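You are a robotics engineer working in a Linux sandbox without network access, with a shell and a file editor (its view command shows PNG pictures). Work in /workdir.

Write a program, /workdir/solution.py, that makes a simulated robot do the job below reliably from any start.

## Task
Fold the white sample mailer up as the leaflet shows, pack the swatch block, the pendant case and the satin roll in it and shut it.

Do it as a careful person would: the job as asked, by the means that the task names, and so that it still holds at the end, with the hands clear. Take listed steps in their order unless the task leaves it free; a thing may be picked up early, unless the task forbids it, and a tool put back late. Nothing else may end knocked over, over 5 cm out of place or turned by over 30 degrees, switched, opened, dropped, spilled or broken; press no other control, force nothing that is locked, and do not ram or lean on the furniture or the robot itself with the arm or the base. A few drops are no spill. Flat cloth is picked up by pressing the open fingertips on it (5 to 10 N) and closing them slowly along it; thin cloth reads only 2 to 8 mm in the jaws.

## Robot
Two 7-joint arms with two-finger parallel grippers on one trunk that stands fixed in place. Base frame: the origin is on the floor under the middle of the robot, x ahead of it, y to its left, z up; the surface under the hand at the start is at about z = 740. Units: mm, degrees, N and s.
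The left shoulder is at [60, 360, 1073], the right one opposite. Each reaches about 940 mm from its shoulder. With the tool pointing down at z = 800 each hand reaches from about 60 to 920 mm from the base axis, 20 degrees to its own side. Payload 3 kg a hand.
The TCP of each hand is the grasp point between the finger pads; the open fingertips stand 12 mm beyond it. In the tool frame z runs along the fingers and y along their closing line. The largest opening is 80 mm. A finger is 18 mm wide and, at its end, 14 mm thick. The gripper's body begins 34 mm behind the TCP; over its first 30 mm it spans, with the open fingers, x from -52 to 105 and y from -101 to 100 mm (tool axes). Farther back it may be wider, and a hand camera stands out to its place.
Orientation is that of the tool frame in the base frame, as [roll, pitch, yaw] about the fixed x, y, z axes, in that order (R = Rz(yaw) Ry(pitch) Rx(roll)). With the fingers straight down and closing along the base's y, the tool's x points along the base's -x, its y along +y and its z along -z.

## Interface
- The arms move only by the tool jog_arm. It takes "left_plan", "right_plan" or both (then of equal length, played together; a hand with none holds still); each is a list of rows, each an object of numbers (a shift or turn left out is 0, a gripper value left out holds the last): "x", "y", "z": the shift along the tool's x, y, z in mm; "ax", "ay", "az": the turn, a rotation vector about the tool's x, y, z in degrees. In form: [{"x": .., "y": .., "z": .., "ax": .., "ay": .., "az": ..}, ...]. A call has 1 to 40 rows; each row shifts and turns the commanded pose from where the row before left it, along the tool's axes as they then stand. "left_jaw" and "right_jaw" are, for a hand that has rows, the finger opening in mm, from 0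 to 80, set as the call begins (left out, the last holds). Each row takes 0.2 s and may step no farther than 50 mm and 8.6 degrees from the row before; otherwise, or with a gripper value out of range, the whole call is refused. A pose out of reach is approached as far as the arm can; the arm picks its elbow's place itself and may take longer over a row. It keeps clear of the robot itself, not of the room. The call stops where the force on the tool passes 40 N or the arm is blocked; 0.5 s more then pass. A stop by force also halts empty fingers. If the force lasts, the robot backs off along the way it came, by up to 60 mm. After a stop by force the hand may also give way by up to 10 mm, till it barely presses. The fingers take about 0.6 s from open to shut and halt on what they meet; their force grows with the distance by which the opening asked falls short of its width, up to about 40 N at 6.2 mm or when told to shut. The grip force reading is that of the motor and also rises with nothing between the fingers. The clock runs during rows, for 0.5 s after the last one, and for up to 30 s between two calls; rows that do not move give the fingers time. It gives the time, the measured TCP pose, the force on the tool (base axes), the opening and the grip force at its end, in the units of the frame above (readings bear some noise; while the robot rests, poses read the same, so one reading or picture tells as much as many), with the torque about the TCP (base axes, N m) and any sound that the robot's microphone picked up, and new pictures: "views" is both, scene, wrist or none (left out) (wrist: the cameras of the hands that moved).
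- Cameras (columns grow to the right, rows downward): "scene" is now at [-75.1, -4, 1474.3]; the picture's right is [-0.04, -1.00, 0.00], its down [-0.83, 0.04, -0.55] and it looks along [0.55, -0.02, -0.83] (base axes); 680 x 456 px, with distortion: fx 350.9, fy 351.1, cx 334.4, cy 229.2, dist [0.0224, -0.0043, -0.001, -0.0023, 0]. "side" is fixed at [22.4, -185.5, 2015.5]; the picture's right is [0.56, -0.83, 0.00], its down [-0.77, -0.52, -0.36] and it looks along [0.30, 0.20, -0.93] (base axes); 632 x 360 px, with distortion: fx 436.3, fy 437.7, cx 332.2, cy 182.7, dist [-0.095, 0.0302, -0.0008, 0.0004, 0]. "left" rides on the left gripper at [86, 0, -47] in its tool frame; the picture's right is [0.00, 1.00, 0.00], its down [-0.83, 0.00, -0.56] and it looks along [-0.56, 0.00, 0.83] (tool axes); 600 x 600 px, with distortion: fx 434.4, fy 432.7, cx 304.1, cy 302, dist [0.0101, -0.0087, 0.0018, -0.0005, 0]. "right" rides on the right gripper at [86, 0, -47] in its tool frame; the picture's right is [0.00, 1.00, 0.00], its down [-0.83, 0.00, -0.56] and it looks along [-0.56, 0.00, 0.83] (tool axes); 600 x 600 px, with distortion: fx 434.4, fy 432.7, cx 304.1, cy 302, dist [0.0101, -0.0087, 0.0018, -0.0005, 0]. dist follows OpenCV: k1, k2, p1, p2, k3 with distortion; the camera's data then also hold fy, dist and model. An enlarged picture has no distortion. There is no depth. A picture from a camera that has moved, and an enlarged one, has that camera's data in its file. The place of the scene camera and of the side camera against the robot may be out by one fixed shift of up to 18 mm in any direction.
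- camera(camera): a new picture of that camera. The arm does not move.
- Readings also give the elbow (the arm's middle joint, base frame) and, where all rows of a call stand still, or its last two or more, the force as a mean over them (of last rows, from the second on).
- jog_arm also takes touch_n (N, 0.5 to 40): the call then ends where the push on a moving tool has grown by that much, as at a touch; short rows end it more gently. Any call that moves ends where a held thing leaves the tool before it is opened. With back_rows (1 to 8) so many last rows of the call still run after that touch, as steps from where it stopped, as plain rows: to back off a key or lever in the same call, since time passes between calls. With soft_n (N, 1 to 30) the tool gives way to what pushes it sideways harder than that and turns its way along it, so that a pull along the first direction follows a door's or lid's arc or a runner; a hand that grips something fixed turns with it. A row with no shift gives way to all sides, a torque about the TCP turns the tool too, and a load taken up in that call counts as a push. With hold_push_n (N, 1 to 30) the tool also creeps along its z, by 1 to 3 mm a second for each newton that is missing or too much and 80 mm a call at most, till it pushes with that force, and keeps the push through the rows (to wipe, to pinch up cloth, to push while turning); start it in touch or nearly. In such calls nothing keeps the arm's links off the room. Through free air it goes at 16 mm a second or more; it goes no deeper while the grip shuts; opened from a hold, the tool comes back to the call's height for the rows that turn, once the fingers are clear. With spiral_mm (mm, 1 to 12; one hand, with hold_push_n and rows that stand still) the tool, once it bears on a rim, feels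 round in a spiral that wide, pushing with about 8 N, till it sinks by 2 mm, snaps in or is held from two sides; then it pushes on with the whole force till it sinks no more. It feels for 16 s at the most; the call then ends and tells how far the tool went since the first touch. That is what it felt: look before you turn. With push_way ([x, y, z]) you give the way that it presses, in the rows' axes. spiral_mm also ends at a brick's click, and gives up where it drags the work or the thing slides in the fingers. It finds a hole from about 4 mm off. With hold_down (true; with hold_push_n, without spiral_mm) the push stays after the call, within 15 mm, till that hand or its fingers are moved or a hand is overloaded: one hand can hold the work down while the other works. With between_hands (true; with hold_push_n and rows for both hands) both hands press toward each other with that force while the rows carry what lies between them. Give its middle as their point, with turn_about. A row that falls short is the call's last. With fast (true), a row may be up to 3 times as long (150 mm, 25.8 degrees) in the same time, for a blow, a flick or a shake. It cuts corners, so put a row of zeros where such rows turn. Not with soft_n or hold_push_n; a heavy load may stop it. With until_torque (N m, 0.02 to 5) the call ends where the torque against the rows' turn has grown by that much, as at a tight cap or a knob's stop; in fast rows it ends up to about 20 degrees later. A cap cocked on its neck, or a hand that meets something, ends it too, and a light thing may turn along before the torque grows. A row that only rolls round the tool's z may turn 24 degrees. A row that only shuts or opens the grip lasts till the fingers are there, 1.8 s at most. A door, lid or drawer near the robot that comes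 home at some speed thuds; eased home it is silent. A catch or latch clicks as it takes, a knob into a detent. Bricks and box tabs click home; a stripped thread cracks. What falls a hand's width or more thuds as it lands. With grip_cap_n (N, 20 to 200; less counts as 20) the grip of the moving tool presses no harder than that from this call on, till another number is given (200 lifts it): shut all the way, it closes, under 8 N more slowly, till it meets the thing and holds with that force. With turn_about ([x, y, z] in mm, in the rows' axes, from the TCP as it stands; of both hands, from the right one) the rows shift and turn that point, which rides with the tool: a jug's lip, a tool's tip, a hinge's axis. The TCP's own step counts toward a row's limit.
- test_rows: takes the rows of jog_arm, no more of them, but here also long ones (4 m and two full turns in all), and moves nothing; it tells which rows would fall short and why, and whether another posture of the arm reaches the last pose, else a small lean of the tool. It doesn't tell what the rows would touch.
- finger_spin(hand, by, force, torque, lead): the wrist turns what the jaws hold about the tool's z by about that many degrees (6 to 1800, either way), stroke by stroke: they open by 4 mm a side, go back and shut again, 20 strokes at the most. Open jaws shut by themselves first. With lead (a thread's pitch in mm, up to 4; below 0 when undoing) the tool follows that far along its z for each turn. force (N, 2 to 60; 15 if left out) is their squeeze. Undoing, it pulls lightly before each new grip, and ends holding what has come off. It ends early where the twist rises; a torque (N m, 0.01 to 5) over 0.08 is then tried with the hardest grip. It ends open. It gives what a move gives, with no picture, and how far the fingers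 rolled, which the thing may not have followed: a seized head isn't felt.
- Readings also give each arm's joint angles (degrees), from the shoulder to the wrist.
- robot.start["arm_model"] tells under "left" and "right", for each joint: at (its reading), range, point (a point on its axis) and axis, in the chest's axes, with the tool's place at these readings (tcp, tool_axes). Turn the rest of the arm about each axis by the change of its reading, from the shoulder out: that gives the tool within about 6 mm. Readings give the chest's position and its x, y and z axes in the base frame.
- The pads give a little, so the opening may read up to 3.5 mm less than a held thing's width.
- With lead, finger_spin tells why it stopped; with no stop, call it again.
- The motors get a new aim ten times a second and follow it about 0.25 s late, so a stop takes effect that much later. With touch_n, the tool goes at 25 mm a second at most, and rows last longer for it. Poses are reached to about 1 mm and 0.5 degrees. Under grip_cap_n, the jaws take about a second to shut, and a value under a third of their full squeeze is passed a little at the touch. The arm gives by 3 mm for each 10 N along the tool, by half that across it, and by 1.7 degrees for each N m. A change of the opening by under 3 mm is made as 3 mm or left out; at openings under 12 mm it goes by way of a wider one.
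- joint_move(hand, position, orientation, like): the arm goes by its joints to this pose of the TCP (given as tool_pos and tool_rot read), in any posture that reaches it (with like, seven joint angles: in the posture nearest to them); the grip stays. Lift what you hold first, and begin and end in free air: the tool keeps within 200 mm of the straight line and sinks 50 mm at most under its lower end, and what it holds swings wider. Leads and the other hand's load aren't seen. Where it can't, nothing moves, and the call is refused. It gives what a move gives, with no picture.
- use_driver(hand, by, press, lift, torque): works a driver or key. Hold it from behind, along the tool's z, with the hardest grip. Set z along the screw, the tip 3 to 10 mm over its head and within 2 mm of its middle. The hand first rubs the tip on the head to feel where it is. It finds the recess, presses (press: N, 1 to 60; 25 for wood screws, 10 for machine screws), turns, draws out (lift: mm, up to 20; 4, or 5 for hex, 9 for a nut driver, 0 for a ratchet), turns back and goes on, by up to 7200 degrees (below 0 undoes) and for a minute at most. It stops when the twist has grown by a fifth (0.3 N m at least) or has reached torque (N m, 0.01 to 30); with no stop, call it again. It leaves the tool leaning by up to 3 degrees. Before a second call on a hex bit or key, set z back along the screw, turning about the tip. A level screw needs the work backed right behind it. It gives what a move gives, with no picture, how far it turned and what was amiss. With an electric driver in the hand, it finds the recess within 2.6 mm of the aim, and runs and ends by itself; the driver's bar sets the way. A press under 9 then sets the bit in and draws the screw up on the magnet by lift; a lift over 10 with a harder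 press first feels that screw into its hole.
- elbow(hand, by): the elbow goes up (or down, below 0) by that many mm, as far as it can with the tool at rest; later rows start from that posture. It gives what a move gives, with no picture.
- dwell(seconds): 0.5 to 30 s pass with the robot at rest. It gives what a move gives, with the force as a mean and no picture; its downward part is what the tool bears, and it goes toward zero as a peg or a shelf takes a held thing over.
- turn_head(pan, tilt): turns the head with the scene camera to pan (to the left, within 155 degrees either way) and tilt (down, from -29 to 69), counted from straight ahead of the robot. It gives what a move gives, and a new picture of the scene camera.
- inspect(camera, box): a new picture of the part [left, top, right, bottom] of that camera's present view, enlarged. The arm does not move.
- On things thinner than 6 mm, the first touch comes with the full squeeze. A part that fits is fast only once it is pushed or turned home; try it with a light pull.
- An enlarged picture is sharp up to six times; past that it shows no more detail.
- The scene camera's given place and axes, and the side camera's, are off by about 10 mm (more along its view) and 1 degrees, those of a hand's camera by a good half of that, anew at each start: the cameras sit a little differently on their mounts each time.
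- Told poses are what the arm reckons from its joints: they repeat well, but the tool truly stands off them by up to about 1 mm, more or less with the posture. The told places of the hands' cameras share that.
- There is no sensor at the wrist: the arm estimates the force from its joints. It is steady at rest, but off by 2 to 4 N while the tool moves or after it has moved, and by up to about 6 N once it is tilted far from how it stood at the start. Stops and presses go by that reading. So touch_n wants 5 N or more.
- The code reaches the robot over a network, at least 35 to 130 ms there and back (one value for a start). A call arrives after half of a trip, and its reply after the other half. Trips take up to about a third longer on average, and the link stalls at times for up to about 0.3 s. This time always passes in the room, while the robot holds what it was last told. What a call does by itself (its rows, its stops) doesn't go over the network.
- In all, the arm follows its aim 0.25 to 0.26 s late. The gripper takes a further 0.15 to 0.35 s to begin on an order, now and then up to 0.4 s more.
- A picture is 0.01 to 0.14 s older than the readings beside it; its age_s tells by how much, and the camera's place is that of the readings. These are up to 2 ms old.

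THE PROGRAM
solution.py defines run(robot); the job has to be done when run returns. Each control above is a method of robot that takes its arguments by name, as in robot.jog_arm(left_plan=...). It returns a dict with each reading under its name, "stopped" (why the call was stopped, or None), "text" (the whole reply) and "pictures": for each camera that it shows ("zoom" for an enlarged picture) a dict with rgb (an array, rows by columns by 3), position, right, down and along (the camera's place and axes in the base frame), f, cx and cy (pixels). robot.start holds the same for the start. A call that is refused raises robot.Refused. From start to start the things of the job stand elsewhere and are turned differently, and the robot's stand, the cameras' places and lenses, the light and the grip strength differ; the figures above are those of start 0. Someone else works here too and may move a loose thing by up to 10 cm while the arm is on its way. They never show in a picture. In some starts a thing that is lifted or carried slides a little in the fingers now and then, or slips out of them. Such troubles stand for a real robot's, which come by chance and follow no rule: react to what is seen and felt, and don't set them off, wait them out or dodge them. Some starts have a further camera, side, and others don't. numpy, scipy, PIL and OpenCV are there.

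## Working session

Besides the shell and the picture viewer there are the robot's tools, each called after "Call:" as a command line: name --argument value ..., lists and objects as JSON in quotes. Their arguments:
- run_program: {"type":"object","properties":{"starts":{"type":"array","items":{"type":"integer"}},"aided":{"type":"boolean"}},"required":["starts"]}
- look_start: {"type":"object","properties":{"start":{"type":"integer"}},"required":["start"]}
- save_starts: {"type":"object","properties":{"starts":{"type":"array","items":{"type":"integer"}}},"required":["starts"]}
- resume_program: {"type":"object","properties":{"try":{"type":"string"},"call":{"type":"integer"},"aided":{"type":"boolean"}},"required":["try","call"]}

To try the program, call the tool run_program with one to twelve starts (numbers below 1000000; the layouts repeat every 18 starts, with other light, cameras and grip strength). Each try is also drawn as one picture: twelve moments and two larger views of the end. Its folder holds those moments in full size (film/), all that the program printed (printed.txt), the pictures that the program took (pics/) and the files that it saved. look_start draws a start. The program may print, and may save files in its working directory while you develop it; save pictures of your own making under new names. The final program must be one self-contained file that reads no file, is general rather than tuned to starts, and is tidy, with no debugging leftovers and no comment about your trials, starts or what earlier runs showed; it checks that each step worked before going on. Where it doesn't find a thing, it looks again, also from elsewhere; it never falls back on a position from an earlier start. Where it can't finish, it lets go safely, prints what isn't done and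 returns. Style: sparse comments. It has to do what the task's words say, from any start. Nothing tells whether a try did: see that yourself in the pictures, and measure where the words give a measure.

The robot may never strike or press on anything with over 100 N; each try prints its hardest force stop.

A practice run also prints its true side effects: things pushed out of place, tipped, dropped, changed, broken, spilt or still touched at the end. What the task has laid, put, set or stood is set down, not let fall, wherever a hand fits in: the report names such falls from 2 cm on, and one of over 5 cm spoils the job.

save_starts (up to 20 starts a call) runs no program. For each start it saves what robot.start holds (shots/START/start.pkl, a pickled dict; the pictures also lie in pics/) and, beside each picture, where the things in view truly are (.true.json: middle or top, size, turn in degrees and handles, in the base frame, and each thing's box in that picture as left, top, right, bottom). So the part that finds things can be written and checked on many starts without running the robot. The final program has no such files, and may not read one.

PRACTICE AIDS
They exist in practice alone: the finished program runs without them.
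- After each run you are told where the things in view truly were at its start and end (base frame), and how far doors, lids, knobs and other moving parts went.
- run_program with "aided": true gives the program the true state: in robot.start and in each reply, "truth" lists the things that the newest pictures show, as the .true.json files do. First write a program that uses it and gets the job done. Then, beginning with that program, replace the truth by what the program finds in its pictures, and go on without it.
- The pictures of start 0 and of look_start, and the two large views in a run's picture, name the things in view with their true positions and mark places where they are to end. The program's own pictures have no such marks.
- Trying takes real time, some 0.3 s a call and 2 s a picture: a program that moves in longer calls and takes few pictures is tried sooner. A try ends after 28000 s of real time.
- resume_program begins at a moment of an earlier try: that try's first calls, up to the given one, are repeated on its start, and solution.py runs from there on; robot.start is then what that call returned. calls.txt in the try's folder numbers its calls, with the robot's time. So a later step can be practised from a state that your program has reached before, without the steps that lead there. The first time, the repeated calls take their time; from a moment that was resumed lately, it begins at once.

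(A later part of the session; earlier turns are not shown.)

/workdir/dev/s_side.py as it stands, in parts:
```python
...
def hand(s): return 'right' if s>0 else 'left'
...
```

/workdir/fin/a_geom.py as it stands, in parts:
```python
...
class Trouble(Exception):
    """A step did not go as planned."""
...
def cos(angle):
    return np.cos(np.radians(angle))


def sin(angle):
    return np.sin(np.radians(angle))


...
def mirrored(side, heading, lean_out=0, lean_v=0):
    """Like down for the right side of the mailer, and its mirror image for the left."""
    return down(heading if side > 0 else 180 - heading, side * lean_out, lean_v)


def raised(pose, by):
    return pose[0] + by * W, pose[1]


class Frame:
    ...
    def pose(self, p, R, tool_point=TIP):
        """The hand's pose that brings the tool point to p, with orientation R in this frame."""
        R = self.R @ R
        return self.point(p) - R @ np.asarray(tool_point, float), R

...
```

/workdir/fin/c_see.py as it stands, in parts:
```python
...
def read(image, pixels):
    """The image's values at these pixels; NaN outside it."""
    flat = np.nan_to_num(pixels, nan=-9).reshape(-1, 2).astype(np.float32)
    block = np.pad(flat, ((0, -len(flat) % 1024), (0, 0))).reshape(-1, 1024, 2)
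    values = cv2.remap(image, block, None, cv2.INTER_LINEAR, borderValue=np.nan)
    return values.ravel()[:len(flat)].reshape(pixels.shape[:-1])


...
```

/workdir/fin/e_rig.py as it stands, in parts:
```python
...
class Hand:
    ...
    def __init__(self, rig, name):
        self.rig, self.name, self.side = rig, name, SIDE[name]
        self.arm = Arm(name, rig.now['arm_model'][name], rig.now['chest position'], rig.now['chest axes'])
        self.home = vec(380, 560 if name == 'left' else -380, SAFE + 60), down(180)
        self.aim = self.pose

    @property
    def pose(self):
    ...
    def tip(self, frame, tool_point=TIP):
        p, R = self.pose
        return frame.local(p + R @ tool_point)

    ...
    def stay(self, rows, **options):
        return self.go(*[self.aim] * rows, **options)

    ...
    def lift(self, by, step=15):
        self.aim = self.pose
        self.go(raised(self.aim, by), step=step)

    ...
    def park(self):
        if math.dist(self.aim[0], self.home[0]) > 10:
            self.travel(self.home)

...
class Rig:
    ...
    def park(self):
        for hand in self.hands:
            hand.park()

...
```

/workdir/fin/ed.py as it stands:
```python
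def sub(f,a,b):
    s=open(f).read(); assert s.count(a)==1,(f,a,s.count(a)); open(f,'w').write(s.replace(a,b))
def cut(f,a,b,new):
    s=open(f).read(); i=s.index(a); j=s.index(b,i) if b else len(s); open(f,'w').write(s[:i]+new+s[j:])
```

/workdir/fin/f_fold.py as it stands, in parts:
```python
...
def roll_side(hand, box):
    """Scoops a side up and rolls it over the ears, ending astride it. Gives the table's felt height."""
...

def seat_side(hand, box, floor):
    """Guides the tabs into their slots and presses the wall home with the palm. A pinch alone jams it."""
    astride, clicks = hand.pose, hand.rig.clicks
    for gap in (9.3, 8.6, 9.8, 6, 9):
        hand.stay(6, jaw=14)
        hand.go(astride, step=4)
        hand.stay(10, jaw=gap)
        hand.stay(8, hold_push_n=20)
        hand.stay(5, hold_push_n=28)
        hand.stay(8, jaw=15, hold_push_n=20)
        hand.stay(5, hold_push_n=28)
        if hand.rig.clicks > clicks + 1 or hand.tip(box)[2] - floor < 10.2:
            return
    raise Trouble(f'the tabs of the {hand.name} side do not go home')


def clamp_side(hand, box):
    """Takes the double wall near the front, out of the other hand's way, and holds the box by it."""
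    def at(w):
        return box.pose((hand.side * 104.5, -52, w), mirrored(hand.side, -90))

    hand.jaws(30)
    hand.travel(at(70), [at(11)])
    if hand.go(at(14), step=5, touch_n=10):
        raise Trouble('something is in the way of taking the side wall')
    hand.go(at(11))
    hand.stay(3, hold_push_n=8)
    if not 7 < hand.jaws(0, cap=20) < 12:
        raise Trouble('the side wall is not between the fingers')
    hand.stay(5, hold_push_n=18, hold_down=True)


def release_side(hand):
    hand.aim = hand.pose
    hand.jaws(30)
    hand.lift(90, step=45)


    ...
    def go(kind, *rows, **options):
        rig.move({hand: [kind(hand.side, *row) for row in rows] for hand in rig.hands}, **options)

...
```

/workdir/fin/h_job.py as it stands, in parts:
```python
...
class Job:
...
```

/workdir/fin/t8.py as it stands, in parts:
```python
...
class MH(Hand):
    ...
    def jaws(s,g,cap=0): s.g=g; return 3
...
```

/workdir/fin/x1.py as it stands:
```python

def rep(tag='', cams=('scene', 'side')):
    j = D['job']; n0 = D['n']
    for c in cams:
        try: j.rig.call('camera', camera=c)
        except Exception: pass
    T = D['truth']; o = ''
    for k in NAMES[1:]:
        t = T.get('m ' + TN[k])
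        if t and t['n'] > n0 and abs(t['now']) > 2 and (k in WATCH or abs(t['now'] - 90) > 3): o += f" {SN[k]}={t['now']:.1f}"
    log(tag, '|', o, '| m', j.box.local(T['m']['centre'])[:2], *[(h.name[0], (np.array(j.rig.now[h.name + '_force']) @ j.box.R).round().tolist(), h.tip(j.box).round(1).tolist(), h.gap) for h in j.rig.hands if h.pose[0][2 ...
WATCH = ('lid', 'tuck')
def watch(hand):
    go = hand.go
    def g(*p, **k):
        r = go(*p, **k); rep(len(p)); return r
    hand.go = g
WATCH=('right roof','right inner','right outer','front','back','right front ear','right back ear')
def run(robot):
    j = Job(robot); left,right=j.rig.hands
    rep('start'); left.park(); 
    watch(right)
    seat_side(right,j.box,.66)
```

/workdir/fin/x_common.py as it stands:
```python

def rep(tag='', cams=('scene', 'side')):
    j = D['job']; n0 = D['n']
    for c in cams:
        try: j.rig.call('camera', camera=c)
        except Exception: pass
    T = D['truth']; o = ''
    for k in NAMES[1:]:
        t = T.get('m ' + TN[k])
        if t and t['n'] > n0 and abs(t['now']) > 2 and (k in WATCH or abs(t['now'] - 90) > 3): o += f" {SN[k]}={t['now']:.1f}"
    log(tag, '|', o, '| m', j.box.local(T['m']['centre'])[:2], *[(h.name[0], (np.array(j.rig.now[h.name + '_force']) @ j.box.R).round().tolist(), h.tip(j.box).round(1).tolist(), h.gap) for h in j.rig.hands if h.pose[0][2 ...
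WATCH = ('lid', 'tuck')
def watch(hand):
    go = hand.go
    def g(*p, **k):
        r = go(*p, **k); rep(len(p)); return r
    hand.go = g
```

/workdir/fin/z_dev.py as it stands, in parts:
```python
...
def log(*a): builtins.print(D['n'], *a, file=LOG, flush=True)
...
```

```bash
cd /workdir; W=200 fin/lg 1
```

```text
== runs/095_start15 308 457.0 s camera
201 start |  F=84.0 B=84.0 Rfe=89.8 Rbe=89.7 Ro=90.0 Rt=69.3 Ri=109.0 | m [0.3 0. ] ('l', [-1.0, 1.0, 0.0], [-190.1, -30.2, 118.9], 37.8) ('r', [-1.0, -0.0, 2.0], [104.4, 0.5, 20.8], 10.0)
203 > seat_side right 1
206 6 |  F=84.1 B=84.0 lid=-17.0 Lfe=86.9 Rbe=89.6 Ro=89.5 Rt=69.9 Ri=105.6 | m [1.3 0. ] ('r', [-3.0, 1.0, -2.0], [105.3, 0.3, 21.1], 14.3)
209 1 |  F=84.1 B=84.0 lid=-17.0 Lfe=86.9 Rbe=89.6 Ro=89.5 Rt=69.9 Ri=105.6 | m [1.3 0. ] ('r', [-2.0, 1.0, -2.0], [105.3, -0.6, 19.7], 14.3)
212 10 |  F=84.0 B=84.0 lid=-16.9 Lfe=86.8 Rbe=89.9 Ro=89.7 Rt=69.7 Ri=107.4 | m [1.3 0. ] ('r', [-2.0, 1.0, -2.0], [105.3, -0.6, 19.8], 11.0)
215 8 |  F=84.0 B=84.0 lid=-16.2 Lfe=86.4 Lbe=86.6 Rbe=89.9 Ro=89.8 Rt=69.8 Ri=108.0 | m [0.3 1. ] ('r', [5.0, -3.0, 20.0], [104.6, 0.6, 12.2], 11.0)
218 5 |  F=84.0 B=84.0 lid=-16.2 Lfe=86.4 Lbe=86.6 Rbe=89.9 Ro=89.8 Rt=69.9 Ri=107.9 | m [0.3 1. ] ('r', [5.0, -4.0, 26.0], [104.5, 0.6, 12.2], 11.1)
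221 8 |  F=84.0 B=84.0 lid=-16.2 Lfe=86.4 Lbe=86.6 Rbe=90.3 Ro=90.1 Rt=69.7 Ri=108.1 | m [0.3 1. ] ('r', [3.0, -4.0, 24.0], [103.9, 0.9, 12.1], 15.1)
224 5 |  F=84.0 B=84.0 lid=-16.2 Lfe=86.4 Lbe=86.6 Rbe=90.8 Ro=90.5 Rt=69.3 Ri=108.3 | m [0.3 1. ] ('r', [6.0, -5.0, 30.0], [103.3, 0.9, 11.9], 15.1)
227 6 |  F=84.0 B=84.0 lid=-16.2 Lfe=86.4 Lbe=86.6 Rbe=90.8 Ro=90.5 Rt=69.3 Ri=108.2 | m [0.3 1. ] ('r', [5.0, -5.0, 30.0], [103.2, 1.0, 11.9], 15.1)
230 1 |  F=84.0 B=84.0 lid=-16.2 Lfe=86.4 Lbe=86.6 Rbe=89.8 Ro=89.7 Rt=70.3 Ri=107.3 | m [0.3 1. ] ('r', [-1.0, -1.0, 11.0], [104.8, 0.5, 12.5], 15.1)
233 10 |  F=84.0 B=84.0 lid=-16.2 Lfe=86.4 Lbe=86.6 Rbe=89.9 Ro=89.8 Rt=69.7 Ri=108.0 | m [0.3 1. ] ('r', [-2.0, -0.0, 10.0], [104.7, 0.3, 12.7], 11.1)
236 8 |  F=84.0 B=84.0 lid=-16.2 Lfe=86.4 Lbe=86.6 Rbe=89.9 Ro=89.8 Rt=69.8 Ri=108.0 | m [0.3 1. ] ('r', [1.0, -2.0, 19.0], [104.7, 0.5, 12.5], 11.0)
239 5 |  F=84.0 B=84.0 lid=-16.2 Lfe=86.4 Lbe=86.6 Rbe=89.9 Ro=89.8 Rt=69.8 Ri=108.0 | m [0.3 1. ] ('r', [4.0, -5.0, 28.0], [104.6, 0.7, 12.4], 11.1)
242 8 |  F=84.0 B=84.0 lid=-16.2 Lfe=86.4 Lbe=86.6 Rbe=90.0 Ro=89.8 Rt=70.1 Ri=107.7 | m [0.3 1. ] ('r', [2.0, -3.0, 20.0], [104.3, 1.0, 12.3], 15.1)
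245 5 |  F=84.0 B=84.0 lid=-16.2 Lfe=86.4 Lbe=86.6 Rbe=90.4 Ro=90.2 Rt=69.8 Ri=108.0 | m [0.3 1. ] ('r', [3.0, -4.0, 28.0], [103.8, 1.3, 12.0], 15.1)
248 6 |  F=84.0 B=84.0 lid=-16.2 Lfe=86.4 Lbe=86.6 Rbe=90.2 Ro=90.1 Rt=70.0 Ri=107.7 | m [0.3 1. ] ('r', [3.0, -5.0, 28.0], [103.8, 1.4, 12.0], 15.1)
251 1 |  F=84.0 B=84.0 lid=-16.1 Lfe=86.4 Lbe=86.6 Rbe=89.8 Ro=89.7 Rt=70.3 Ri=107.3 | m [0.3 1. ] ('r', [-2.0, 0.0, 12.0], [104.8, 0.3, 12.4], 15.1)
254 10 |  F=84.0 B=84.0 lid=-16.1 Lfe=86.4 Lbe=86.6 Rbe=89.8 Ro=89.8 Rt=69.9 Ri=107.7 | m [0.3 1. ] ('r', [-1.0, 0.0, 12.0], [104.8, 0.2, 12.4], 11.4)
257 8 |  F=84.0 B=84.0 lid=-16.1 Lfe=86.4 Lbe=86.6 Rbe=89.9 Ro=89.8 Rt=69.9 Ri=107.7 | m [0.3 1. ] ('r', [2.0, -2.0, 20.0], [104.7, 0.3, 12.3], 11.4)
260 5 |  F=84.1 B=84.0 lid=-16.1 Lfe=86.4 Lbe=86.6 Rbe=89.8 Ro=89.7 Rt=70.2 Ri=107.4 | m [0.3 1. ] ('r', [3.0, -5.0, 30.0], [104.6, 0.8, 12.1], 11.6)
263 8 |  F=84.1 B=84.0 lid=-16.1 Lfe=86.4 Lbe=86.6 Rbe=89.7 Ro=89.7 Rt=70.4 Ri=107.1 | m [0.3 1. ] ('r', [0.0, -2.0, 20.0], [104.4, 0.7, 12.2], 15.5)
266 5 |  F=84.1 B=84.0 lid=-16.1 Lfe=86.4 Lbe=86.6 Rbe=89.8 Ro=89.7 Rt=70.5 Ri=107.0 | m [0.3 1. ] ('r', [3.0, -2.0, 28.0], [104.3, 0.7, 12.2], 15.5)
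269 6 |  F=84.1 B=84.0 lid=-16.1 Lfe=86.4 Lbe=86.6 Rbe=89.8 Ro=89.7 Rt=70.5 Ri=106.9 | m [0.3 1. ] ('r', [3.0, -2.0, 28.0], [104.3, 0.7, 12.2], 15.5)
272 1 |  F=84.1 B=84.0 lid=-16.1 Lfe=86.4 Lbe=86.6 Rbe=89.7 Ro=89.6 Rt=70.4 Ri=106.9 | m [1.3 1. ] ('r', [-2.0, 1.0, 10.0], [105.3, -0.3, 12.4], 15.5)
275 10 |  F=84.1 B=84.0 lid=-16.1 Lfe=86.4 Lbe=86.6 Rbe=89.8 Ro=89.8 Rt=69.8 Ri=107.9 | m [1.3 1. ] ('r', [0.0, 1.0, 10.0], [105.5, -0.4, 12.4], 10.9)
278 8 |  F=84.1 B=84.0 lid=-16.1 Lfe=86.4 Lbe=86.6 Rbe=89.9 Ro=89.8 Rt=69.8 Ri=108.1 | m [1.3 1. ] ('r', [4.0, -2.0, 21.0], [105.5, -0.3, 12.4], 10.7)
281 5 |  F=84.1 B=84.0 lid=-16.1 Lfe=86.4 Lbe=86.6 Rbe=89.9 Ro=89.8 Rt=69.8 Ri=108.3 | m [1.3 1. ] ('r', [7.0, -4.0, 29.0], [105.5, 0.0, 12.2], 10.6)
284 8 |  F=84.1 B=84.0 lid=-16.1 Lfe=86.4 Lbe=86.6 Rbe=89.9 Ro=89.8 Rt=70.1 Ri=107.9 | m [1.3 1. ] ('r', [3.0, -1.0, 20.0], [105.4, 0.3, 12.2], 14.6)
287 5 |  F=84.1 B=84.0 lid=-16.1 Lfe=86.4 Lbe=86.6 Rbe=90.4 Ro=90.2 Rt=69.7 Ri=108.2 | m [1.3 1. ] ('r', [4.0, -3.0, 30.0], [104.6, 0.8, 12.1], 14.6)
290 6 |  F=84.0 B=84.0 lid=-16.1 Lfe=86.4 Lbe=86.6 Rbe=90.5 Ro=90.3 Rt=69.7 Ri=108.2 | m [0.3 1. ] ('r', [4.0, -3.0, 30.0], [104.5, 0.9, 12.1], 14.6)
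293 1 |  F=84.0 B=84.0 lid=-16.1 Lfe=86.4 Lbe=86.6 Rbe=89.8 Ro=89.7 Rt=70.2 Ri=107.6 | m [1.3 1. ] ('r', [-0.0, 1.0, 11.0], [105.4, -0.3, 12.6], 14.6)
296 10 |  F=84.0 B=84.0 lid=-16.1 Lfe=86.4 Lbe=86.6 Rbe=89.9 Ro=89.8 Rt=69.7 Ri=108.1 | m [1.3 1. ] ('r', [-0.0, 0.0, 11.0], [105.3, -0.4, 12.7], 11.1)
299 8 |  F=84.0 B=84.0 lid=-16.1 Lfe=86.4 Lbe=86.6 Rbe=89.9 Ro=89.8 Rt=69.8 Ri=108.0 | m [1.3 1. ] ('r', [4.0, -2.0, 20.0], [105.2, -0.2, 12.5], 11.1)
302 5 |  F=84.0 B=84.0 lid=-16.1 Lfe=86.4 Lbe=86.6 Rbe=89.9 Ro=89.8 Rt=69.9 Ri=107.9 | m [1.3 1. ] ('r', [4.0, -2.0, 28.0], [105.1, 0.1, 12.4], 11.2)
305 8 |  F=84.0 B=84.0 lid=-16.1 Lfe=86.4 Lbe=86.6 Rbe=89.9 Ro=89.8 Rt=70.2 Ri=107.5 | m [1.3 1. ] ('r', [2.0, -2.0, 19.0], [104.9, -0.0, 12.5], 15.2)
308 5 |  F=84.0 B=84.0 lid=-16.1 Lfe=86.4 Lbe=86.6 Rbe=90.2 Ro=90.0 Rt=70.1 Ri=107.6 | m [0.3 1. ] ('r', [4.0, -2.0, 28.0], [104.3, 0.3, 12.4], 15.2)
```

```bash
cd /workdir/fin; cp x_common.py x1.py; cat >> x1.py <<'E'
WATCH=('right roof','right inner','right outer')
def run(robot):
    j = Job(robot); left,right=j.rig.hands; box=j.box; hand=right; floor=.66; side=1; v=0
    rep('start'); left.park(); 
    watch(right)
    def astride(lean):
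        return box.pose((side * (108 - 3.3 * cos(lean) + 18 * sin(lean)), v, floor + 1.5 + 18 * cos(lean)), mirrored(side, -90, lean))
    hand.stay(6, jaw=14)
    hand.go(astride(6), step=4, twist=2)
    hand.stay(8, jaw=6)
    hand.go(astride(3), step=4, twist=2)
    hand.go(astride(0), step=4, twist=2)
    hand.stay(10, jaw=9.3)
    hand.stay(8, hold_push_n=20)
    hand.stay(5, hold_push_n=28)
    hand.stay(8, jaw=15, hold_push_n=20)
    hand.stay(5, hold_push_n=28)
    release_side(hand)
E
./mk run=094_start15 at=seat_side extra=x1.py
```

```text
resume 094_start15 199
```

Call:
resume_program --try "094_start15" --call 199 --aided true

```text
start 15: the program ran to its end; ended at 410 s after 40 calls; force stops 0; side effects: none; picture: runs/096_start15/film.png
truly, at the start (base frame, mm): white sample mailer middle [325.0, 29.0, 741.0], turned -87.0 degrees; swatch block middle [280.0, -282.0, 758.0], turned 98.0 degrees; white sample mailer inside top [329.0, 29.0, 743.0], turned -87.0 degrees; pendant case middle [364.0, -275.0, 758.0], turned 91.0 degrees; satin roll middle [449.0, -268.0, 758.0], turned 95.0 degrees; white sample mailer lid middle [519.0, 39.0, 741.0], turned to 0.0 degrees (shut 90.0, open 0.0); white sample mailer tuck flap middle [612.0, 44.0, 741.0], turned to 0.0 degrees (shut 90.0, open 0.0); white sample mailer right lid wing middle [529.0, -77.0, 741.0], turned to 0.0 degrees (shut 90.0, open 0.0); white sample mailer back wall middle [423.0, 34.0, 741.0], turned to -0.0 degrees (shut 90.0, open 0.0); white sample mailer left lid wing middle [516.0, 156.0, 741.0], turned to 0.0 degrees (shut 90.0, open 0.0); sample board middle [364.0, -275.0, 744.0], turned 95.0 degrees; leaflet middle [788.0, 179.0, 873.0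], turned -88.0 degrees; white sample mailer right back ear middle [429.0, -103.0, 741.0], turned to 0.0 degrees (shut 90.0, open 0.0); white sample mailer left back ear middle [414.0, 171.0, 741.0], turned to 0.0 degrees (shut 90.0, open 0.0); white sample mailer right inner wall middle [336.0, -165.0, 741.0], turned to 0.0 degrees (shut 90.0, open 0.0); white sample mailer right outer wall middle [332.0, -106.0, 741.0], turned to 0.0 degrees (shut 90.0, open 0.0)
truly, at the end (base frame, mm): white sample mailer middle [429.0, 198.0, 741.0], turned -91.0 degrees; swatch block middle [280.0, -282.0, 758.0], turned 98.0 degrees; white sample mailer inside top [433.0, 198.0, 743.0], turned -91.0 degrees; pendant case middle [364.0, -275.0, 758.0], turned 91.0 degrees; satin roll middle [449.0, -268.0, 758.0], turned 95.0 degrees; white sample mailer right wall top middle [428.0, 93.0, 795.0], turned to 89.1 degrees (shut 90.0, open 0.0); white sample mailer right inner wall middle [428.0, 96.0, 769.0], turned to 90.1 degrees (shut 90.0, open 0.0); white sample mailer right outer wall middle [428.0, 89.0, 768.0], turned to 89.4 degrees (shut 90.0, open 0.0); white sample mailer right front ear middle [387.0, 93.0, 768.0], turned to 89.6 degrees (shut 90.0, open 0.0); white sample mailer right lid wing middle [526.0, 80.0, 863.0], turned to 0.3 degrees (shut 90.0, open 0.0); white sample mailer front wall middle [357.0, 199.0, 768.0], turned to 87.6 degrees (shut 90.0, open 0.0); white sample mailer lid middle [526.0, 196.0, 860.0], turned to -16.5 degrees (shut 90.0, open 0.0); white sample mailer back wall middle [502.0, 197.0, 768.0], turned to 87.3 degrees (shut 90.0, open 0.0); white sample mailer tuck flap middle [558.0, 196.0, 948.0], turned to -1.1 degrees (shut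 90.0, open 0.0); white sample mailer left front ear middle [390.0, 305.0, 768.0], turned to 86.7 degrees (shut 90.0, open 0.0); white sample mailer left back ear middle [472.0, 304.0, 768.0], turned to 86.9 degrees (shut 90.0, open 0.0)
truly, parts that move: white sample mailer lid turns from 90 (shut) to 0 (open) degrees: 0 at the start, -17.1 to 0 on the way, -16.5 at the end; white sample mailer tuck flap turns from 90 (shut) to 0 (open) degrees: 0 at the start, -1.1 to 0 on the way, -1.1 at the end; white sample mailer right lid wing turns from 90 (shut) to 0 (open) degrees: 0 at the start, 0 to 0.3 on the way, 0.3 at the end; white sample mailer back wall turns from 90 (shut) to 0 (open) degrees: -0 at the start, -0 to 87.3 on the way, 87.3 at the end; white sample mailer left lid wing turns from 90 (shut) to 0 (open) degrees: 0 at the start, 0 to 0.1 on the way, 0.1 at the end; white sample mailer right back ear turns from 90 (shut) to 0 (open) degrees: 0 at the start, 0 to 0 on the way, 0 at the end; white sample mailer left back ear turns from 90 (shut) to 0 (open) degrees: 0 at the start, 0 to 87.1 on the way, 86.9 at the end; white sample mailer right inner wall turns from 90 (shut) to 0 (open) degrees: 0 at the start, 0 to 110.2 on the way, 90.1 at the end
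```

```bash
cd /workdir; W=200 fin/lg 1
```

```text
== runs/096_start15 239 410.2 s camera
201 start |  F=84.0 B=84.0 Ro=90.0 Rt=69.3 Ri=109.0 | m [0.3 0. ] ('l', [-1.0, 1.0, 0.0], [-190.1, -30.2, 118.9], 37.8) ('r', [-1.0, -0.0, 2.0], [104.4, 0.5, 20.8], 10.0)
206 6 |  F=84.1 B=84.0 lid=-17.0 Lfe=86.9 Ro=89.5 Rt=69.9 Ri=105.6 | m [1.3 0. ] ('r', [-3.0, 1.0, -2.0], [105.3, 0.3, 21.1], 14.3)
209 1 |  F=84.0 B=84.0 lid=-16.8 Lfe=86.8 Ro=89.5 Rt=69.9 Ri=105.5 | m [3.3 0. ] ('r', [-2.0, 1.0, -2.0], [107.0, -0.2, 19.5], 14.3)
212 8 |  F=84.0 B=84.0 lid=-16.8 Lfe=86.8 Ro=89.6 Rt=69.9 Ri=105.7 | m [3.3 1. ] ('r', [-1.0, 1.0, -2.0], [107.1, -0.6, 19.4], 11.6)
215 1 |  F=84.0 B=84.0 lid=-16.8 Lfe=86.8 Ro=89.7 Rt=69.9 Ri=106.8 | m [2.2 2. ] ('r', [-1.0, 0.0, 0.0], [106.0, -0.1, 19.4], 11.1)
218 1 |  F=84.0 B=84.0 lid=-16.7 Lfe=86.8 Ro=89.9 Rt=69.5 Ri=108.5 | m [0.2 2. ] ('r', [-2.0, -1.0, 1.0], [104.9, -0.3, 19.6], 10.3)
221 10 |  F=84.1 B=84.0 lid=-16.7 Lfe=86.8 Lbe=86.9 Ro=90.0 Rt=69.9 Ri=110.1 | m [0.2 2. ] ('r', [-2.0, -1.0, 1.0], [105.3, -0.2, 19.6], 9.8)
224 8 |  F=84.1 B=84.1 lid=-16.7 Lfe=86.8 Lbe=86.9 Ro=90.3 Rt=70.5 Ri=109.6 | m [0.2 2. ] ('r', [4.0, -6.0, 20.0], [105.0, -0.1, 19.5], 9.1)
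225 HEARD click, click
227 5 |  F=86.0 B=85.6 lid=-16.6 Lfe=86.7 Lbe=86.9 Ro=90.4 Rt=80.1 Ri=100.4 | m [0.2 2. ] ('r', [5.0, -5.0, 27.0], [104.5, 0.5, 17.6], 9.3)
230 8 |  lid=-16.6 Lfe=86.7 Lbe=86.9 Ro=90.5 Rt=89.4 Ri=90.7 | m [-0.8  2. ] ('r', [4.0, -7.0, 21.0], [103.7, -0.4, 10.0], 15.3)
233 5 |  lid=-16.6 Lfe=86.7 Lbe=86.9 Ro=90.5 Rt=90.1 Ri=90.2 | m [-0.8  2. ] ('r', [5.0, -8.0, 27.0], [103.5, -0.2, 9.9], 15.3)
236 4 |  lid=-16.5 Lfe=86.7 Lbe=86.9 Ro=89.6 Rt=89.2 Ri=90.1 | m [-0.8  2. ] ('r', [-0.0, -1.0, 3.0], [103.9, -0.3, 10.2], 30.2)
239 1 |  lid=-16.5 Lfe=86.7 Lbe=86.9 Ro=89.4 Rt=89.1 Ri=90.1 | m [-0.8  2. ] ('r', [-2.0, 1.0, -3.0], [103.6, -0.1, 86.9], 30.2)
```

```bash
cd /workdir/fin; python3 - <<'E'
exec(open('ed.py').read())
sub('e_rig.py',"""        self.aim = self.pose
        self.go(raised(self.aim, by), step=step)
""","""        \"\"\"Rises off something that it may have been pressing on, and takes its bearings anew.\"\"\"
        self.aim = self.pose
        self.go(raised(self.aim, by), step=step, slack=40)
        self.aim = self.pose
""")
E
cp x_common.py x1.py; cat >> x1.py <<'E'
WATCH=('right roof','right inner','right outer')
def run(robot):
    j = Job(robot); left,right=j.rig.hands; box=j.box; hand=right; floor=.66; side=1; v=0
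    left.park(); 
    def r(t): rep(t, ('scene',)); log('   grip', j.rig.now['right_grasp_force'])
    def astride(lean,w=19.5,dv=0):
        return box.pose((side * (104.7), v+dv, floor + w), mirrored(side, -90, lean))
    def reset(lean,w=19.5):
        hand.stay(6, jaw=15); hand.go(astride(lean,w), step=4, twist=2); r('--- reset')
    reset(0); hand.stay(6, jaw=6); r('a6'); hand.stay(8); r('a14'); hand.stay(10,jaw=9.3); r('a 9.3')
    reset(-3); hand.stay(8, jaw=6); r('c-3'); hand.go(astride(0)); r('c0')
    reset(0,15); hand.stay(8, jaw=6); r('w15')
    reset(-2,15); hand.stay(8, jaw=6); r('w15 -2')
    reset(0,26); hand.stay(8, jaw=6); r('w26')
    reset(0); hand.stay(8, jaw=0); r('jaw0')
    reset(0); hand.stay(8, jaw=6); r('e'); hand.go(astride(0,dv=2),astride(0,dv=-2),astride(0)); r('e wig')
    reset(0)
E
./mk run=094_start15 at=seat_side extra=x1.py
```

```text
resume 094_start15 199
```

Call:
resume_program --try "094_start15" --call 199 --aided true

```text
start 15: the program ran to its end; ended at 436 s after 48 calls; force stops 0; side effects: none; picture: runs/097_start15/film.png
truly, at the start (base frame, mm): white sample mailer middle [325.0, 29.0, 741.0], turned -87.0 degrees; swatch block middle [280.0, -282.0, 758.0], turned 98.0 degrees; white sample mailer inside top [329.0, 29.0, 743.0], turned -87.0 degrees; pendant case middle [364.0, -275.0, 758.0], turned 91.0 degrees; satin roll middle [449.0, -268.0, 758.0], turned 95.0 degrees; white sample mailer lid middle [519.0, 39.0, 741.0], turned to 0.0 degrees (shut 90.0, open 0.0); white sample mailer tuck flap middle [612.0, 44.0, 741.0], turned to 0.0 degrees (shut 90.0, open 0.0); white sample mailer right lid wing middle [529.0, -77.0, 741.0], turned to 0.0 degrees (shut 90.0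, open 0.0); white sample mailer back wall middle [423.0, 34.0, 741.0], turned to -0.0 degrees (shut 90.0, open 0.0); white sample mailer left lid wing middle [516.0, 156.0, 741.0], turned to 0.0 degrees (shut 90.0, open 0.0); sample board middle [364.0, -275.0, 744.0], turned 95.0 degrees; leaflet middle [788.0, 179.0, 873.0], turned -88.0 degrees; white sample mailer right back ear middle [429.0, -103.0, 741.0], turned to 0.0 degrees (shut 90.0, open 0.0); white sample mailer left back ear middle [414.0, 171.0, 741.0], turned to 0.0 degrees (shut 90.0, open 0.0); white sample mailer right inner wall middle [336.0, -165.0, 741.0], turned to 0.0 degrees (shut 90.0, open 0.0); white sample mailer right outer wall middle [332.0, -106.0, 741.0], turned to 0.0 degrees (shut 90.0, open 0.0)
truly, at the end (base frame, mm): white sample mailer middle [428.0, 197.0, 741.0], turned -91.0 degrees; swatch block middle [280.0, -282.0, 758.0], turned 98.0 degrees; white sample mailer inside top [432.0, 197.0, 743.0], turned -91.0 degrees; pendant case middle [364.0, -275.0, 758.0], turned 91.0 degrees; satin roll middle [449.0, -268.0, 758.0], turned 95.0 degrees; white sample mailer right inner wall middle [427.0, 96.0, 771.0], turned to 107.7 degrees (shut 90.0, open 0.0); white sample mailer right outer wall middle [427.0, 89.0, 768.0], turned to 89.9 degrees (shut 90.0, open 0.0); white sample mailer right wall top middle [427.0, 92.0, 796.0], turned to 71.1 degrees (shut 90.0, open 0.0); white sample mailer right front ear middle [385.0, 93.0, 770.0], turned to 89.6 degrees (shut 90.0, open 0.0); white sample mailer front wall middle [354.0, 198.0, 768.0], turned to 84.1 degrees (shut 90.0, open 0.0); white sample mailer back wall middle [503.0, 196.0, 768.0], turned to 84.1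 degrees (shut 90.0, open 0.0); white sample mailer right lid wing middle [531.0, 80.0, 862.0], turned to 0.3 degrees (shut 90.0, open 0.0); white sample mailer lid middle [531.0, 196.0, 859.0], turned to -15.5 degrees (shut 90.0, open 0.0); white sample mailer left front ear middle [387.0, 305.0, 770.0], turned to 85.8 degrees (shut 90.0, open 0.0); white sample mailer left back ear middle [472.0, 304.0, 770.0], turned to 86.0 degrees (shut 90.0, open 0.0); white sample mailer left outer wall middle [430.0, 332.0, 742.0], turned to 0.3 degrees (shut 90.0, open 0.0)
truly, parts that move: white sample mailer lid turns from 90 (shut) to 0 (open) degrees: 0 at the start, -17 to 0 on the way, -15.5 at the end; white sample mailer tuck flap turns from 90 (shut) to 0 (open) degrees: 0 at the start, 0 to 0 on the way, 0 at the end; white sample mailer right lid wing turns from 90 (shut) to 0 (open) degrees: 0 at the start, 0 to 0.3 on the way, 0.3 at the end; white sample mailer back wall turns from 90 (shut) to 0 (open) degrees: -0 at the start, -0 to 84.1 on the way, 84.1 at the end; white sample mailer left lid wing turns from 90 (shut) to 0 (open) degrees: 0 at the start, 0 to 0.1 on the way, 0.1 at the end; white sample mailer right back ear turns from 90 (shut) to 0 (open) degrees: 0 at the start, 0 to 0 on the way, 0 at the end; white sample mailer left back ear turns from 90 (shut) to 0 (open) degrees: 0 at the start, 0 to 87.1 on the way, 86 at the end; white sample mailer right inner wall turns from 90 (shut) to 0 (open) degrees: 0 at the start, 0 to 113.6 on the way, 107.7 at the end
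```

```bash
cd /workdir; W=200 fin/lg 1 | sed 's/F=.*Ro=/Ro=/'
```

```text
== runs/097_start15 247 435.6 s camera
204 --- reset |  Ro=89.5 Rt=69.9 Ri=105.6 | m [0.3 0. ] ('r', [-2.0, 1.0, -2.0], [105.1, -0.3, 19.1], 15.3)
204    grip 0.0
206 a6 |  Ro=90.0 Rt=70.1 Ri=109.9 | m [0.3 1. ] ('r', [-2.0, 2.0, -2.0], [105.1, -0.3, 19.1], 9.2)
206    grip 15.9
208 a14 |  Ro=89.9 Rt=70.2 Ri=109.9 | m [0.3 1. ] ('r', [-2.0, 2.0, -2.0], [105.1, -0.3, 19.1], 9.2)
208    grip 15.4
210 a 9.3 |  Ro=89.7 Rt=69.7 Ri=107.3 | m [1.3 1. ] ('r', [-2.0, 1.0, -2.0], [104.9, -0.3, 19.2], 11.1)
210    grip 4.9
213 --- reset |  Ro=89.7 Rt=69.8 Ri=107.2 | m [0.3 1. ] ('r', [-2.0, 2.0, -3.0], [104.9, -0.1, 19.2], 15.1)
213    grip 0.0
215 c-3 |  Ro=90.5 Rt=69.1 Ri=110.9 | m [-0.7  1. ] ('r', [-1.0, 2.0, -2.0], [104.8, -0.1, 19.7], 9.5)
215    grip 15.1
217 c0 |  Ro=90.0 Rt=69.1 Ri=110.9 | m [0.3 1. ] ('r', [-2.0, 2.0, -2.0], [104.9, -0.3, 19.4], 9.2)
217    grip 14.1
220 --- reset |  Ro=89.2 Rt=73.0 Ri=98.9 | m [3.3 1. ] ('r', [-0.0, 1.0, 0.0], [105.3, -0.0, 14.9], 15.8)
220    grip 1.0
222 w15 |  Ro=90.0 Rt=69.7 Ri=110.3 | m [0.3 1. ] ('r', [-1.0, 1.0, -2.0], [105.4, 0.0, 15.0], 9.3)
222    grip 8.9
225 --- reset |  Ro=89.8 Rt=69.6 Ri=109.0 | m [0.3 1. ] ('r', [-0.0, 2.0, -3.0], [105.5, 0.1, 14.8], 15.3)
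225    grip 0.1
227 w15 -2 |  Ro=90.5 Rt=69.5 Ri=110.5 | m [-0.7  1. ] ('r', [-1.0, 2.0, -2.0], [104.8, -0.2, 15.1], 9.3)
227    grip 14.9
230 --- reset |  Ro=89.2 Rt=71.0 Ri=100.7 | m [3.3 0. ] ('r', [-0.0, 2.0, -3.0], [104.7, -0.5, 26.0], 15.3)
230    grip 1.0
232 w26 |  Ro=89.9 Rt=69.5 Ri=109.0 | m [1.3 0. ] ('r', [-1.0, 2.0, -3.0], [104.7, -0.5, 25.9], 10.0)
232    grip 13.7
235 --- reset |  Ro=89.8 Rt=69.5 Ri=109.0 | m [1.3 1. ] ('r', [-0.0, 2.0, -1.0], [104.9, -0.3, 19.8], 15.0)
235    grip 0.0
237 jaw0 |  Ro=90.1 Rt=66.3 Ri=113.6 | m [0.3 1. ] ('r', [-1.0, 2.0, -1.0], [104.9, -0.3, 19.9], 9.0)
237    grip 24.1
240 --- reset |  Ro=89.2 Rt=69.1 Ri=101.7 | m [2.3 1. ] ('r', [-0.0, 2.0, -1.0], [105.0, -0.3, 20.0], 15.7)
240    grip 1.9
242 e |  Ro=90.0 Rt=70.2 Ri=109.8 | m [0.2 2. ] ('r', [-0.0, 2.0, -2.0], [105.0, -0.3, 19.9], 9.3)
242    grip 8.5
244 e wig |  Ro=89.9 Rt=70.8 Ri=109.3 | m [0.3 1. ] ('r', [-1.0, 1.0, -3.0], [104.8, -0.3, 19.6], 9.3)
244    grip 9.1
247 --- reset |  Ro=89.9 Rt=71.1 Ri=107.7 | m [0.3 1. ] ('r', [-1.0, 1.0, -3.0], [104.8, -0.3, 19.6], 15.3)
247    grip 0.0
```

```bash
cd /workdir/fin; python3 - <<'E'
exec(open('ed.py').read())
cut('f_fold.py','def seat_side','def clamp_side','''def seat_side(hand, box, floor):
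    """A pinch brings the tabs over their slots; as it is loosened, the palm presses the wall home."""
    u, v, _ = hand.tip(box)
    clicks = hand.rig.clicks
    for pinch, lean in ((6, 0), (6, -2), (4, 0), (8, -2), (4, -2)):
        hand.stay(6, jaw=14)
        hand.go(box.pose((u, v, floor + 14.5), mirrored(hand.side, -90, lean)), step=4)
        hand.stay(8, jaw=pinch)
        hand.stay(8, hold_push_n=27)
        hand.stay(10, jaw=15, hold_push_n=27)
        if hand.rig.clicks > clicks + 1 or hand.tip(box)[2] - floor < 10.2:
            return
        hand.lift(16)
    raise Trouble(f'the tabs of the {hand.name} side do not go home')


''')
E
cp x_common.py x1.py; cat >> x1.py <<'E'
WATCH=('right roof','right inner','right outer','left roof','left inner','left outer')
def run(robot):
    j = Job(robot); left,right=j.rig.hands; box=j.box
    hand=min(j.rig.hands,key=lambda h:abs(h.tip(box)[2]-20)); other=j.rig.hands[hand is left]
    if hand is left: release_side(right)
    other.park()
    watch(hand)
    seat_side(hand,box,FLOOR_); release_side(hand)
FLOOR_=.5
E
./mk run=094_start15 at=seat_side extra=x1.py
```

```text
resume 094_start15 199
```

Call:
resume_program --try "094_start15" --call 199 --aided true

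```text
start 15: the program ran to its end; ended at 402 s after 23 calls; force stops 0; side effects: none; picture: runs/098_start15/film.png
truly, at the start (base frame, mm): white sample mailer middle [325.0, 29.0, 741.0], turned -87.0 degrees; swatch block middle [280.0, -282.0, 758.0], turned 98.0 degrees; white sample mailer inside top [329.0, 29.0, 743.0], turned -87.0 degrees; pendant case middle [364.0, -275.0, 758.0], turned 91.0 degrees; satin roll middle [449.0, -268.0, 758.0], turned 95.0 degrees; white sample mailer lid middle [519.0, 39.0, 741.0], turned to 0.0 degrees (shut 90.0, open 0.0); white sample mailer tuck flap middle [612.0, 44.0, 741.0], turned to 0.0 degrees (shut 90.0, open 0.0); white sample mailer right lid wing middle [529.0, -77.0, 741.0], turned to 0.0 degrees (shut 90.0, open 0.0); white sample mailer back wall middle [423.0, 34.0, 741.0], turned to -0.0 degrees (shut 90.0, open 0.0); white sample mailer left lid wing middle [516.0, 156.0, 741.0], turned to 0.0 degrees (shut 90.0, open 0.0); sample board middle [364.0, -275.0, 744.0], turned 95.0 degrees; leaflet middle [788.0, 179.0, 873.0], turned -88.0 degrees; white sample mailer right back ear middle [429.0, -103.0, 741.0], turned to 0.0 degrees (shut 90.0, open 0.0); white sample mailer left back ear middle [414.0, 171.0, 741.0], turned to 0.0 degrees (shut 90.0, open 0.0); white sample mailer right inner wall middle [336.0, -165.0, 741.0], turned to 0.0 degrees (shut 90.0, open 0.0); white sample mailer right outer wall middle [332.0, -106.0, 741.0], turned to 0.0 degrees (shut 90.0, open 0.0)
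truly, at the end (base frame, mm): white sample mailer middle [429.0, 199.0, 741.0], turned -91.0 degrees; swatch block middle [280.0, -282.0, 758.0], turned 98.0 degrees; white sample mailer inside top [433.0, 199.0, 743.0], turned -91.0 degrees; pendant case middle [364.0, -275.0, 758.0], turned 91.0 degrees; satin roll middle [449.0, -268.0, 758.0], turned 95.0 degrees; white sample mailer right wall top middle [427.0, 94.0, 795.0], turned to 89.3 degrees (shut 90.0, open 0.0); white sample mailer right inner wall middle [427.0, 98.0, 769.0], turned to 89.9 degrees (shut 90.0, open 0.0); white sample mailer right outer wall middle [427.0, 91.0, 768.0], turned to 89.4 degrees (shut 90.0, open 0.0); white sample mailer right front ear middle [387.0, 95.0, 768.0], turned to 89.6 degrees (shut 90.0, open 0.0); white sample mailer right lid wing middle [525.0, 81.0, 863.0], turned to 0.3 degrees (shut 90.0, open 0.0); white sample mailer front wall middle [357.0, 200.0, 768.0], turned to 87.6 degrees (shut 90.0, open 0.0); white sample mailer lid middle [526.0, 197.0, 860.0], turned to -16.7 degrees (shut 90.0, open 0.0); white sample mailer back wall middle [502.0, 198.0, 768.0], turned to 87.3 degrees (shut 90.0, open 0.0); white sample mailer tuck flap middle [558.0, 197.0, 948.0], turned to -1.1 degrees (shut 90.0, open 0.0); white sample mailer left front ear middle [390.0, 307.0, 768.0], turned to 86.6 degrees (shut 90.0, open 0.0); white sample mailer left back ear middle [472.0, 305.0, 768.0], turned to 86.8 degrees (shut 90.0, open 0.0)
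truly, parts that move: white sample mailer lid turns from 90 (shut) to 0 (open) degrees: 0 at the start, -17.1 to 0 on the way, -16.7 at the end; white sample mailer tuck flap turns from 90 (shut) to 0 (open) degrees: 0 at the start, -1.1 to 0 on the way, -1.1 at the end; white sample mailer right lid wing turns from 90 (shut) to 0 (open) degrees: 0 at the start, 0 to 0.3 on the way, 0.3 at the end; white sample mailer back wall turns from 90 (shut) to 0 (open) degrees: -0 at the start, -0 to 87.3 on the way, 87.3 at the end; white sample mailer left lid wing turns from 90 (shut) to 0 (open) degrees: 0 at the start, 0 to 0.1 on the way, 0.1 at the end; white sample mailer right back ear turns from 90 (shut) to 0 (open) degrees: 0 at the start, 0 to 0 on the way, 0 at the end; white sample mailer left back ear turns from 90 (shut) to 0 (open) degrees: 0 at the start, 0 to 87.1 on the way, 86.8 at the end; white sample mailer right inner wall turns from 90 (shut) to 0 (open) degrees: 0 at the start, 0 to 110.1 on the way, 89.9 at the end
```

Call:
resume_program --try "094_start15" --call 284 --aided true

```text
start 15: the program crashed; ended at 536 s after 2 calls; force stops 0; side effects: sample mailer left side is still touched; sample mailer left inner is still touched; picture: runs/099_start15/film.png
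truly, at the start (base frame, mm): white sample mailer middle [325.0, 29.0, 741.0], turned -87.0 degrees; swatch block middle [280.0, -282.0, 758.0], turned 98.0 degrees; white sample mailer inside top [329.0, 29.0, 743.0], turned -87.0 degrees; pendant case middle [364.0, -275.0, 758.0], turned 91.0 degrees; satin roll middle [449.0, -268.0, 758.0], turned 95.0 degrees; white sample mailer lid middle [519.0, 39.0, 741.0], turned to 0.0 degrees (shut 90.0, open 0.0); white sample mailer tuck flap middle [612.0, 44.0, 741.0], turned to 0.0 degrees (shut 90.0, open 0.0); white sample mailer right lid wing middle [529.0, -77.0, 741.0], turned to 0.0 degrees (shut 90.0, open 0.0); white sample mailer back wall middle [423.0, 34.0, 741.0], turned to -0.0 degrees (shut 90.0, open 0.0); white sample mailer left lid wing middle [516.0, 156.0, 741.0], turned to 0.0 degrees (shut 90.0, open 0.0); sample board middle [364.0, -275.0, 744.0], turned 95.0 degrees; leaflet middle [788.0, 179.0, 873.0], turned -88.0 degrees; white sample mailer right back ear middle [429.0, -103.0, 741.0], turned to 0.0 degrees (shut 90.0, open 0.0); white sample mailer left back ear middle [414.0, 171.0, 741.0], turned to 0.0 degrees (shut 90.0, open 0.0); white sample mailer right inner wall middle [336.0, -165.0, 741.0], turned to 0.0 degrees (shut 90.0, open 0.0); white sample mailer right outer wall middle [332.0, -106.0, 741.0], turned to 0.0 degrees (shut 90.0, open 0.0)
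truly, at the end (base frame, mm): white sample mailer middle [427.0, 196.0, 741.0], turned -91.0 degrees; swatch block middle [280.0, -282.0, 758.0], turned 98.0 degrees; white sample mailer inside top [431.0, 196.0, 743.0], turned -91.0 degrees; pendant case middle [364.0, -275.0, 758.0], turned 91.0 degrees; satin roll middle [449.0, -268.0, 758.0], turned 95.0 degrees; white sample mailer left inner wall middle [429.0, 298.0, 771.0], turned to 108.5 degrees (shut 90.0, open 0.0); white sample mailer left outer wall middle [429.0, 305.0, 768.0], turned to 89.9 degrees (shut 90.0, open 0.0); white sample mailer left wall top middle [429.0, 301.0, 796.0], turned to 71.6 degrees (shut 90.0, open 0.0); white sample mailer left back ear middle [470.0, 301.0, 768.0], turned to 89.6 degrees (shut 90.0, open 0.0); white sample mailer right front ear middle [384.0, 92.0, 768.0], turned to 89.6 degrees (shut 90.0, open 0.0); white sample mailer left front ear middle [388.0, 302.0, 768.0], turned to 89.6 degrees (shut 90.0, open 0.0); white sample mailer right wall top middle [425.0, 91.0, 795.0], turned to 89.0 degrees (shut 90.0, open 0.0); white sample mailer right inner wall middle [425.0, 95.0, 769.0], turned to 90.3 degrees (shut 90.0, open 0.0); white sample mailer right outer wall middle [425.0, 88.0, 768.0], turned to 89.4 degrees (shut 90.0, open 0.0); white sample mailer front wall middle [354.0, 198.0, 768.0], turned to 87.5 degrees (shut 90.0, open 0.0); white sample mailer back wall middle [500.0, 195.0, 768.0], turned to 87.4 degrees (shut 90.0, open 0.0)
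truly, parts that move: white sample mailer lid turns from 90 (shut) to 0 (open) degrees: 0 at the start, -16 to 0 on the way, -15.9 at the end; white sample mailer tuck flap turns from 90 (shut) to 0 (open) degrees: 0 at the start, -1.1 to 0 on the way, -1.1 at the end; white sample mailer right lid wing turns from 90 (shut) to 0 (open) degrees: 0 at the start, 0 to 0.3 on the way, 0.3 at the end; white sample mailer back wall turns from 90 (shut) to 0 (open) degrees: -0 at the start, -0 to 87.4 on the way, 87.4 at the end; white sample mailer left lid wing turns from 90 (shut) to 0 (open) degrees: 0 at the start, 0 to 0.1 on the way, 0.1 at the end; white sample mailer right back ear turns from 90 (shut) to 0 (open) degrees: 0 at the start, 0 to 0 on the way, 0 at the end; white sample mailer left back ear turns from 90 (shut) to 0 (open) degrees: 0 at the start, 0 to 90.1 on the way, 89.6 at the end; white sample mailer right inner wall turns from 90 (shut) to 0 (open) degrees: 0 at the start, 0 to 109.2 on the way, 90.3 at the end
Traceback (most recent call last):
  File "solution.py", line 1904, in run
    if hand is left: release_side(right)
                     ~~~~~~~~~~~~^^^^^^^
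  File "solution.py", line 1172, in release_side
    hand.lift(90, step=45)
    ~~~~~~~~~^^^^^^^^^^^^^
  File "solution.py", line 816, in lift
    self.go(raised(self.aim, by), step=step, slack=40)
    ~~~~~~~^^^^^^^^^^^^^^^^^^^^^^^^^^^^^^^^^^^^^^^^^^^
  File "solution.py", line 774, in go
    return self.rig.move({self: poses}, **options)
           ~~~~~~~~~~~~~^^^^^^^^^^^^^^^^^^^^^^^^^^
  File "solution.py", line 901, in move
    raise Trouble('a place is out of reach')
<run_path>.Trouble: a place is out of reach
```

```bash
cd /workdir; W=250 fin/lg 2 | sed 's/lid=[-0-9.]*//; s/[LR][fb]e=[0-9.]*//g; s/  */ /g'
```

```text
== runs/098_start15 222 401.7 s camera
201 > seat_side right 0
204 6 | F=84.1 B=84.1 Ro=89.8 Rt=69.7 Ri=108.8 | m [0.3 0. ] ('r', [-3.0, 1.0, -2.0], [104.7, 0.4, 19.9], 14.3)
207 1 | F=84.1 B=84.1 Ro=89.8 Rt=69.7 Ri=108.8 | m [0.3 0. ] ('r', [-4.0, 1.0, -2.0], [105.6, 0.0, 13.4], 14.3)
210 8 | F=84.1 B=84.1 Ro=90.0 Rt=69.9 Ri=110.1 | m [0.3 1. ] ('r', [-3.0, 1.0, -2.0], [105.2, -0.3, 13.7], 9.2)
211 HEARD click, click
213 8 | Ro=89.7 Rt=89.5 Ri=91.0 | m [-1.8 2. ] ('r', [4.0, -4.0, 27.0], [103.5, 1.2, 10.1], 9.3)
216 10 | Ro=90.5 Rt=90.3 Ri=89.8 | m [-1.8 2. ] ('r', [3.0, -4.0, 28.0], [101.9, 1.4, 10.0], 15.4)
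216 < seat_side None ('r', [101.9, 1.4, 10.0], 15.4)
219 4 | Ro=89.5 Rt=89.3 Ri=89.9 | m [-1.8 2. ] ('r', [-1.0, -1.0, 2.0], [101.3, 1.5, 10.3], 30.4)
222 1 | Ro=89.4 Rt=89.3 Ri=89.9 | m [-1.8 2. ] ('r', [-1.0, 0.0, -3.0], [103.5, 1.0, 86.3], 30.4)
== runs/099_start15 286 536.0 s jog_arm
201 SHORT ['right hand out of reach, approached as far as the arm can: row 2 (row 2: the arm would meet the other arm; short by 39.0 mm and 0.0 degrees)']
```

```bash
cd /workdir/fin; cp x_common.py x1.py; cat >> x1.py <<'E'
WATCH=('left roof','left inner','left outer')
def run(robot):
    j = Job(robot); left,right=j.rig.hands; box=j.box
    watch(left)
    try:
        f=roll_side(left,box)
    except Trouble: rep('stopped'); return
    right.aim=right.pose; right.jaws(30); right.lift(10)
    seat_side(left,box,f); release_side(left)
E
./mk run=094_start2 at=roll_side:1 extra=x1.py
```

```text
resume 094_start2 335
```

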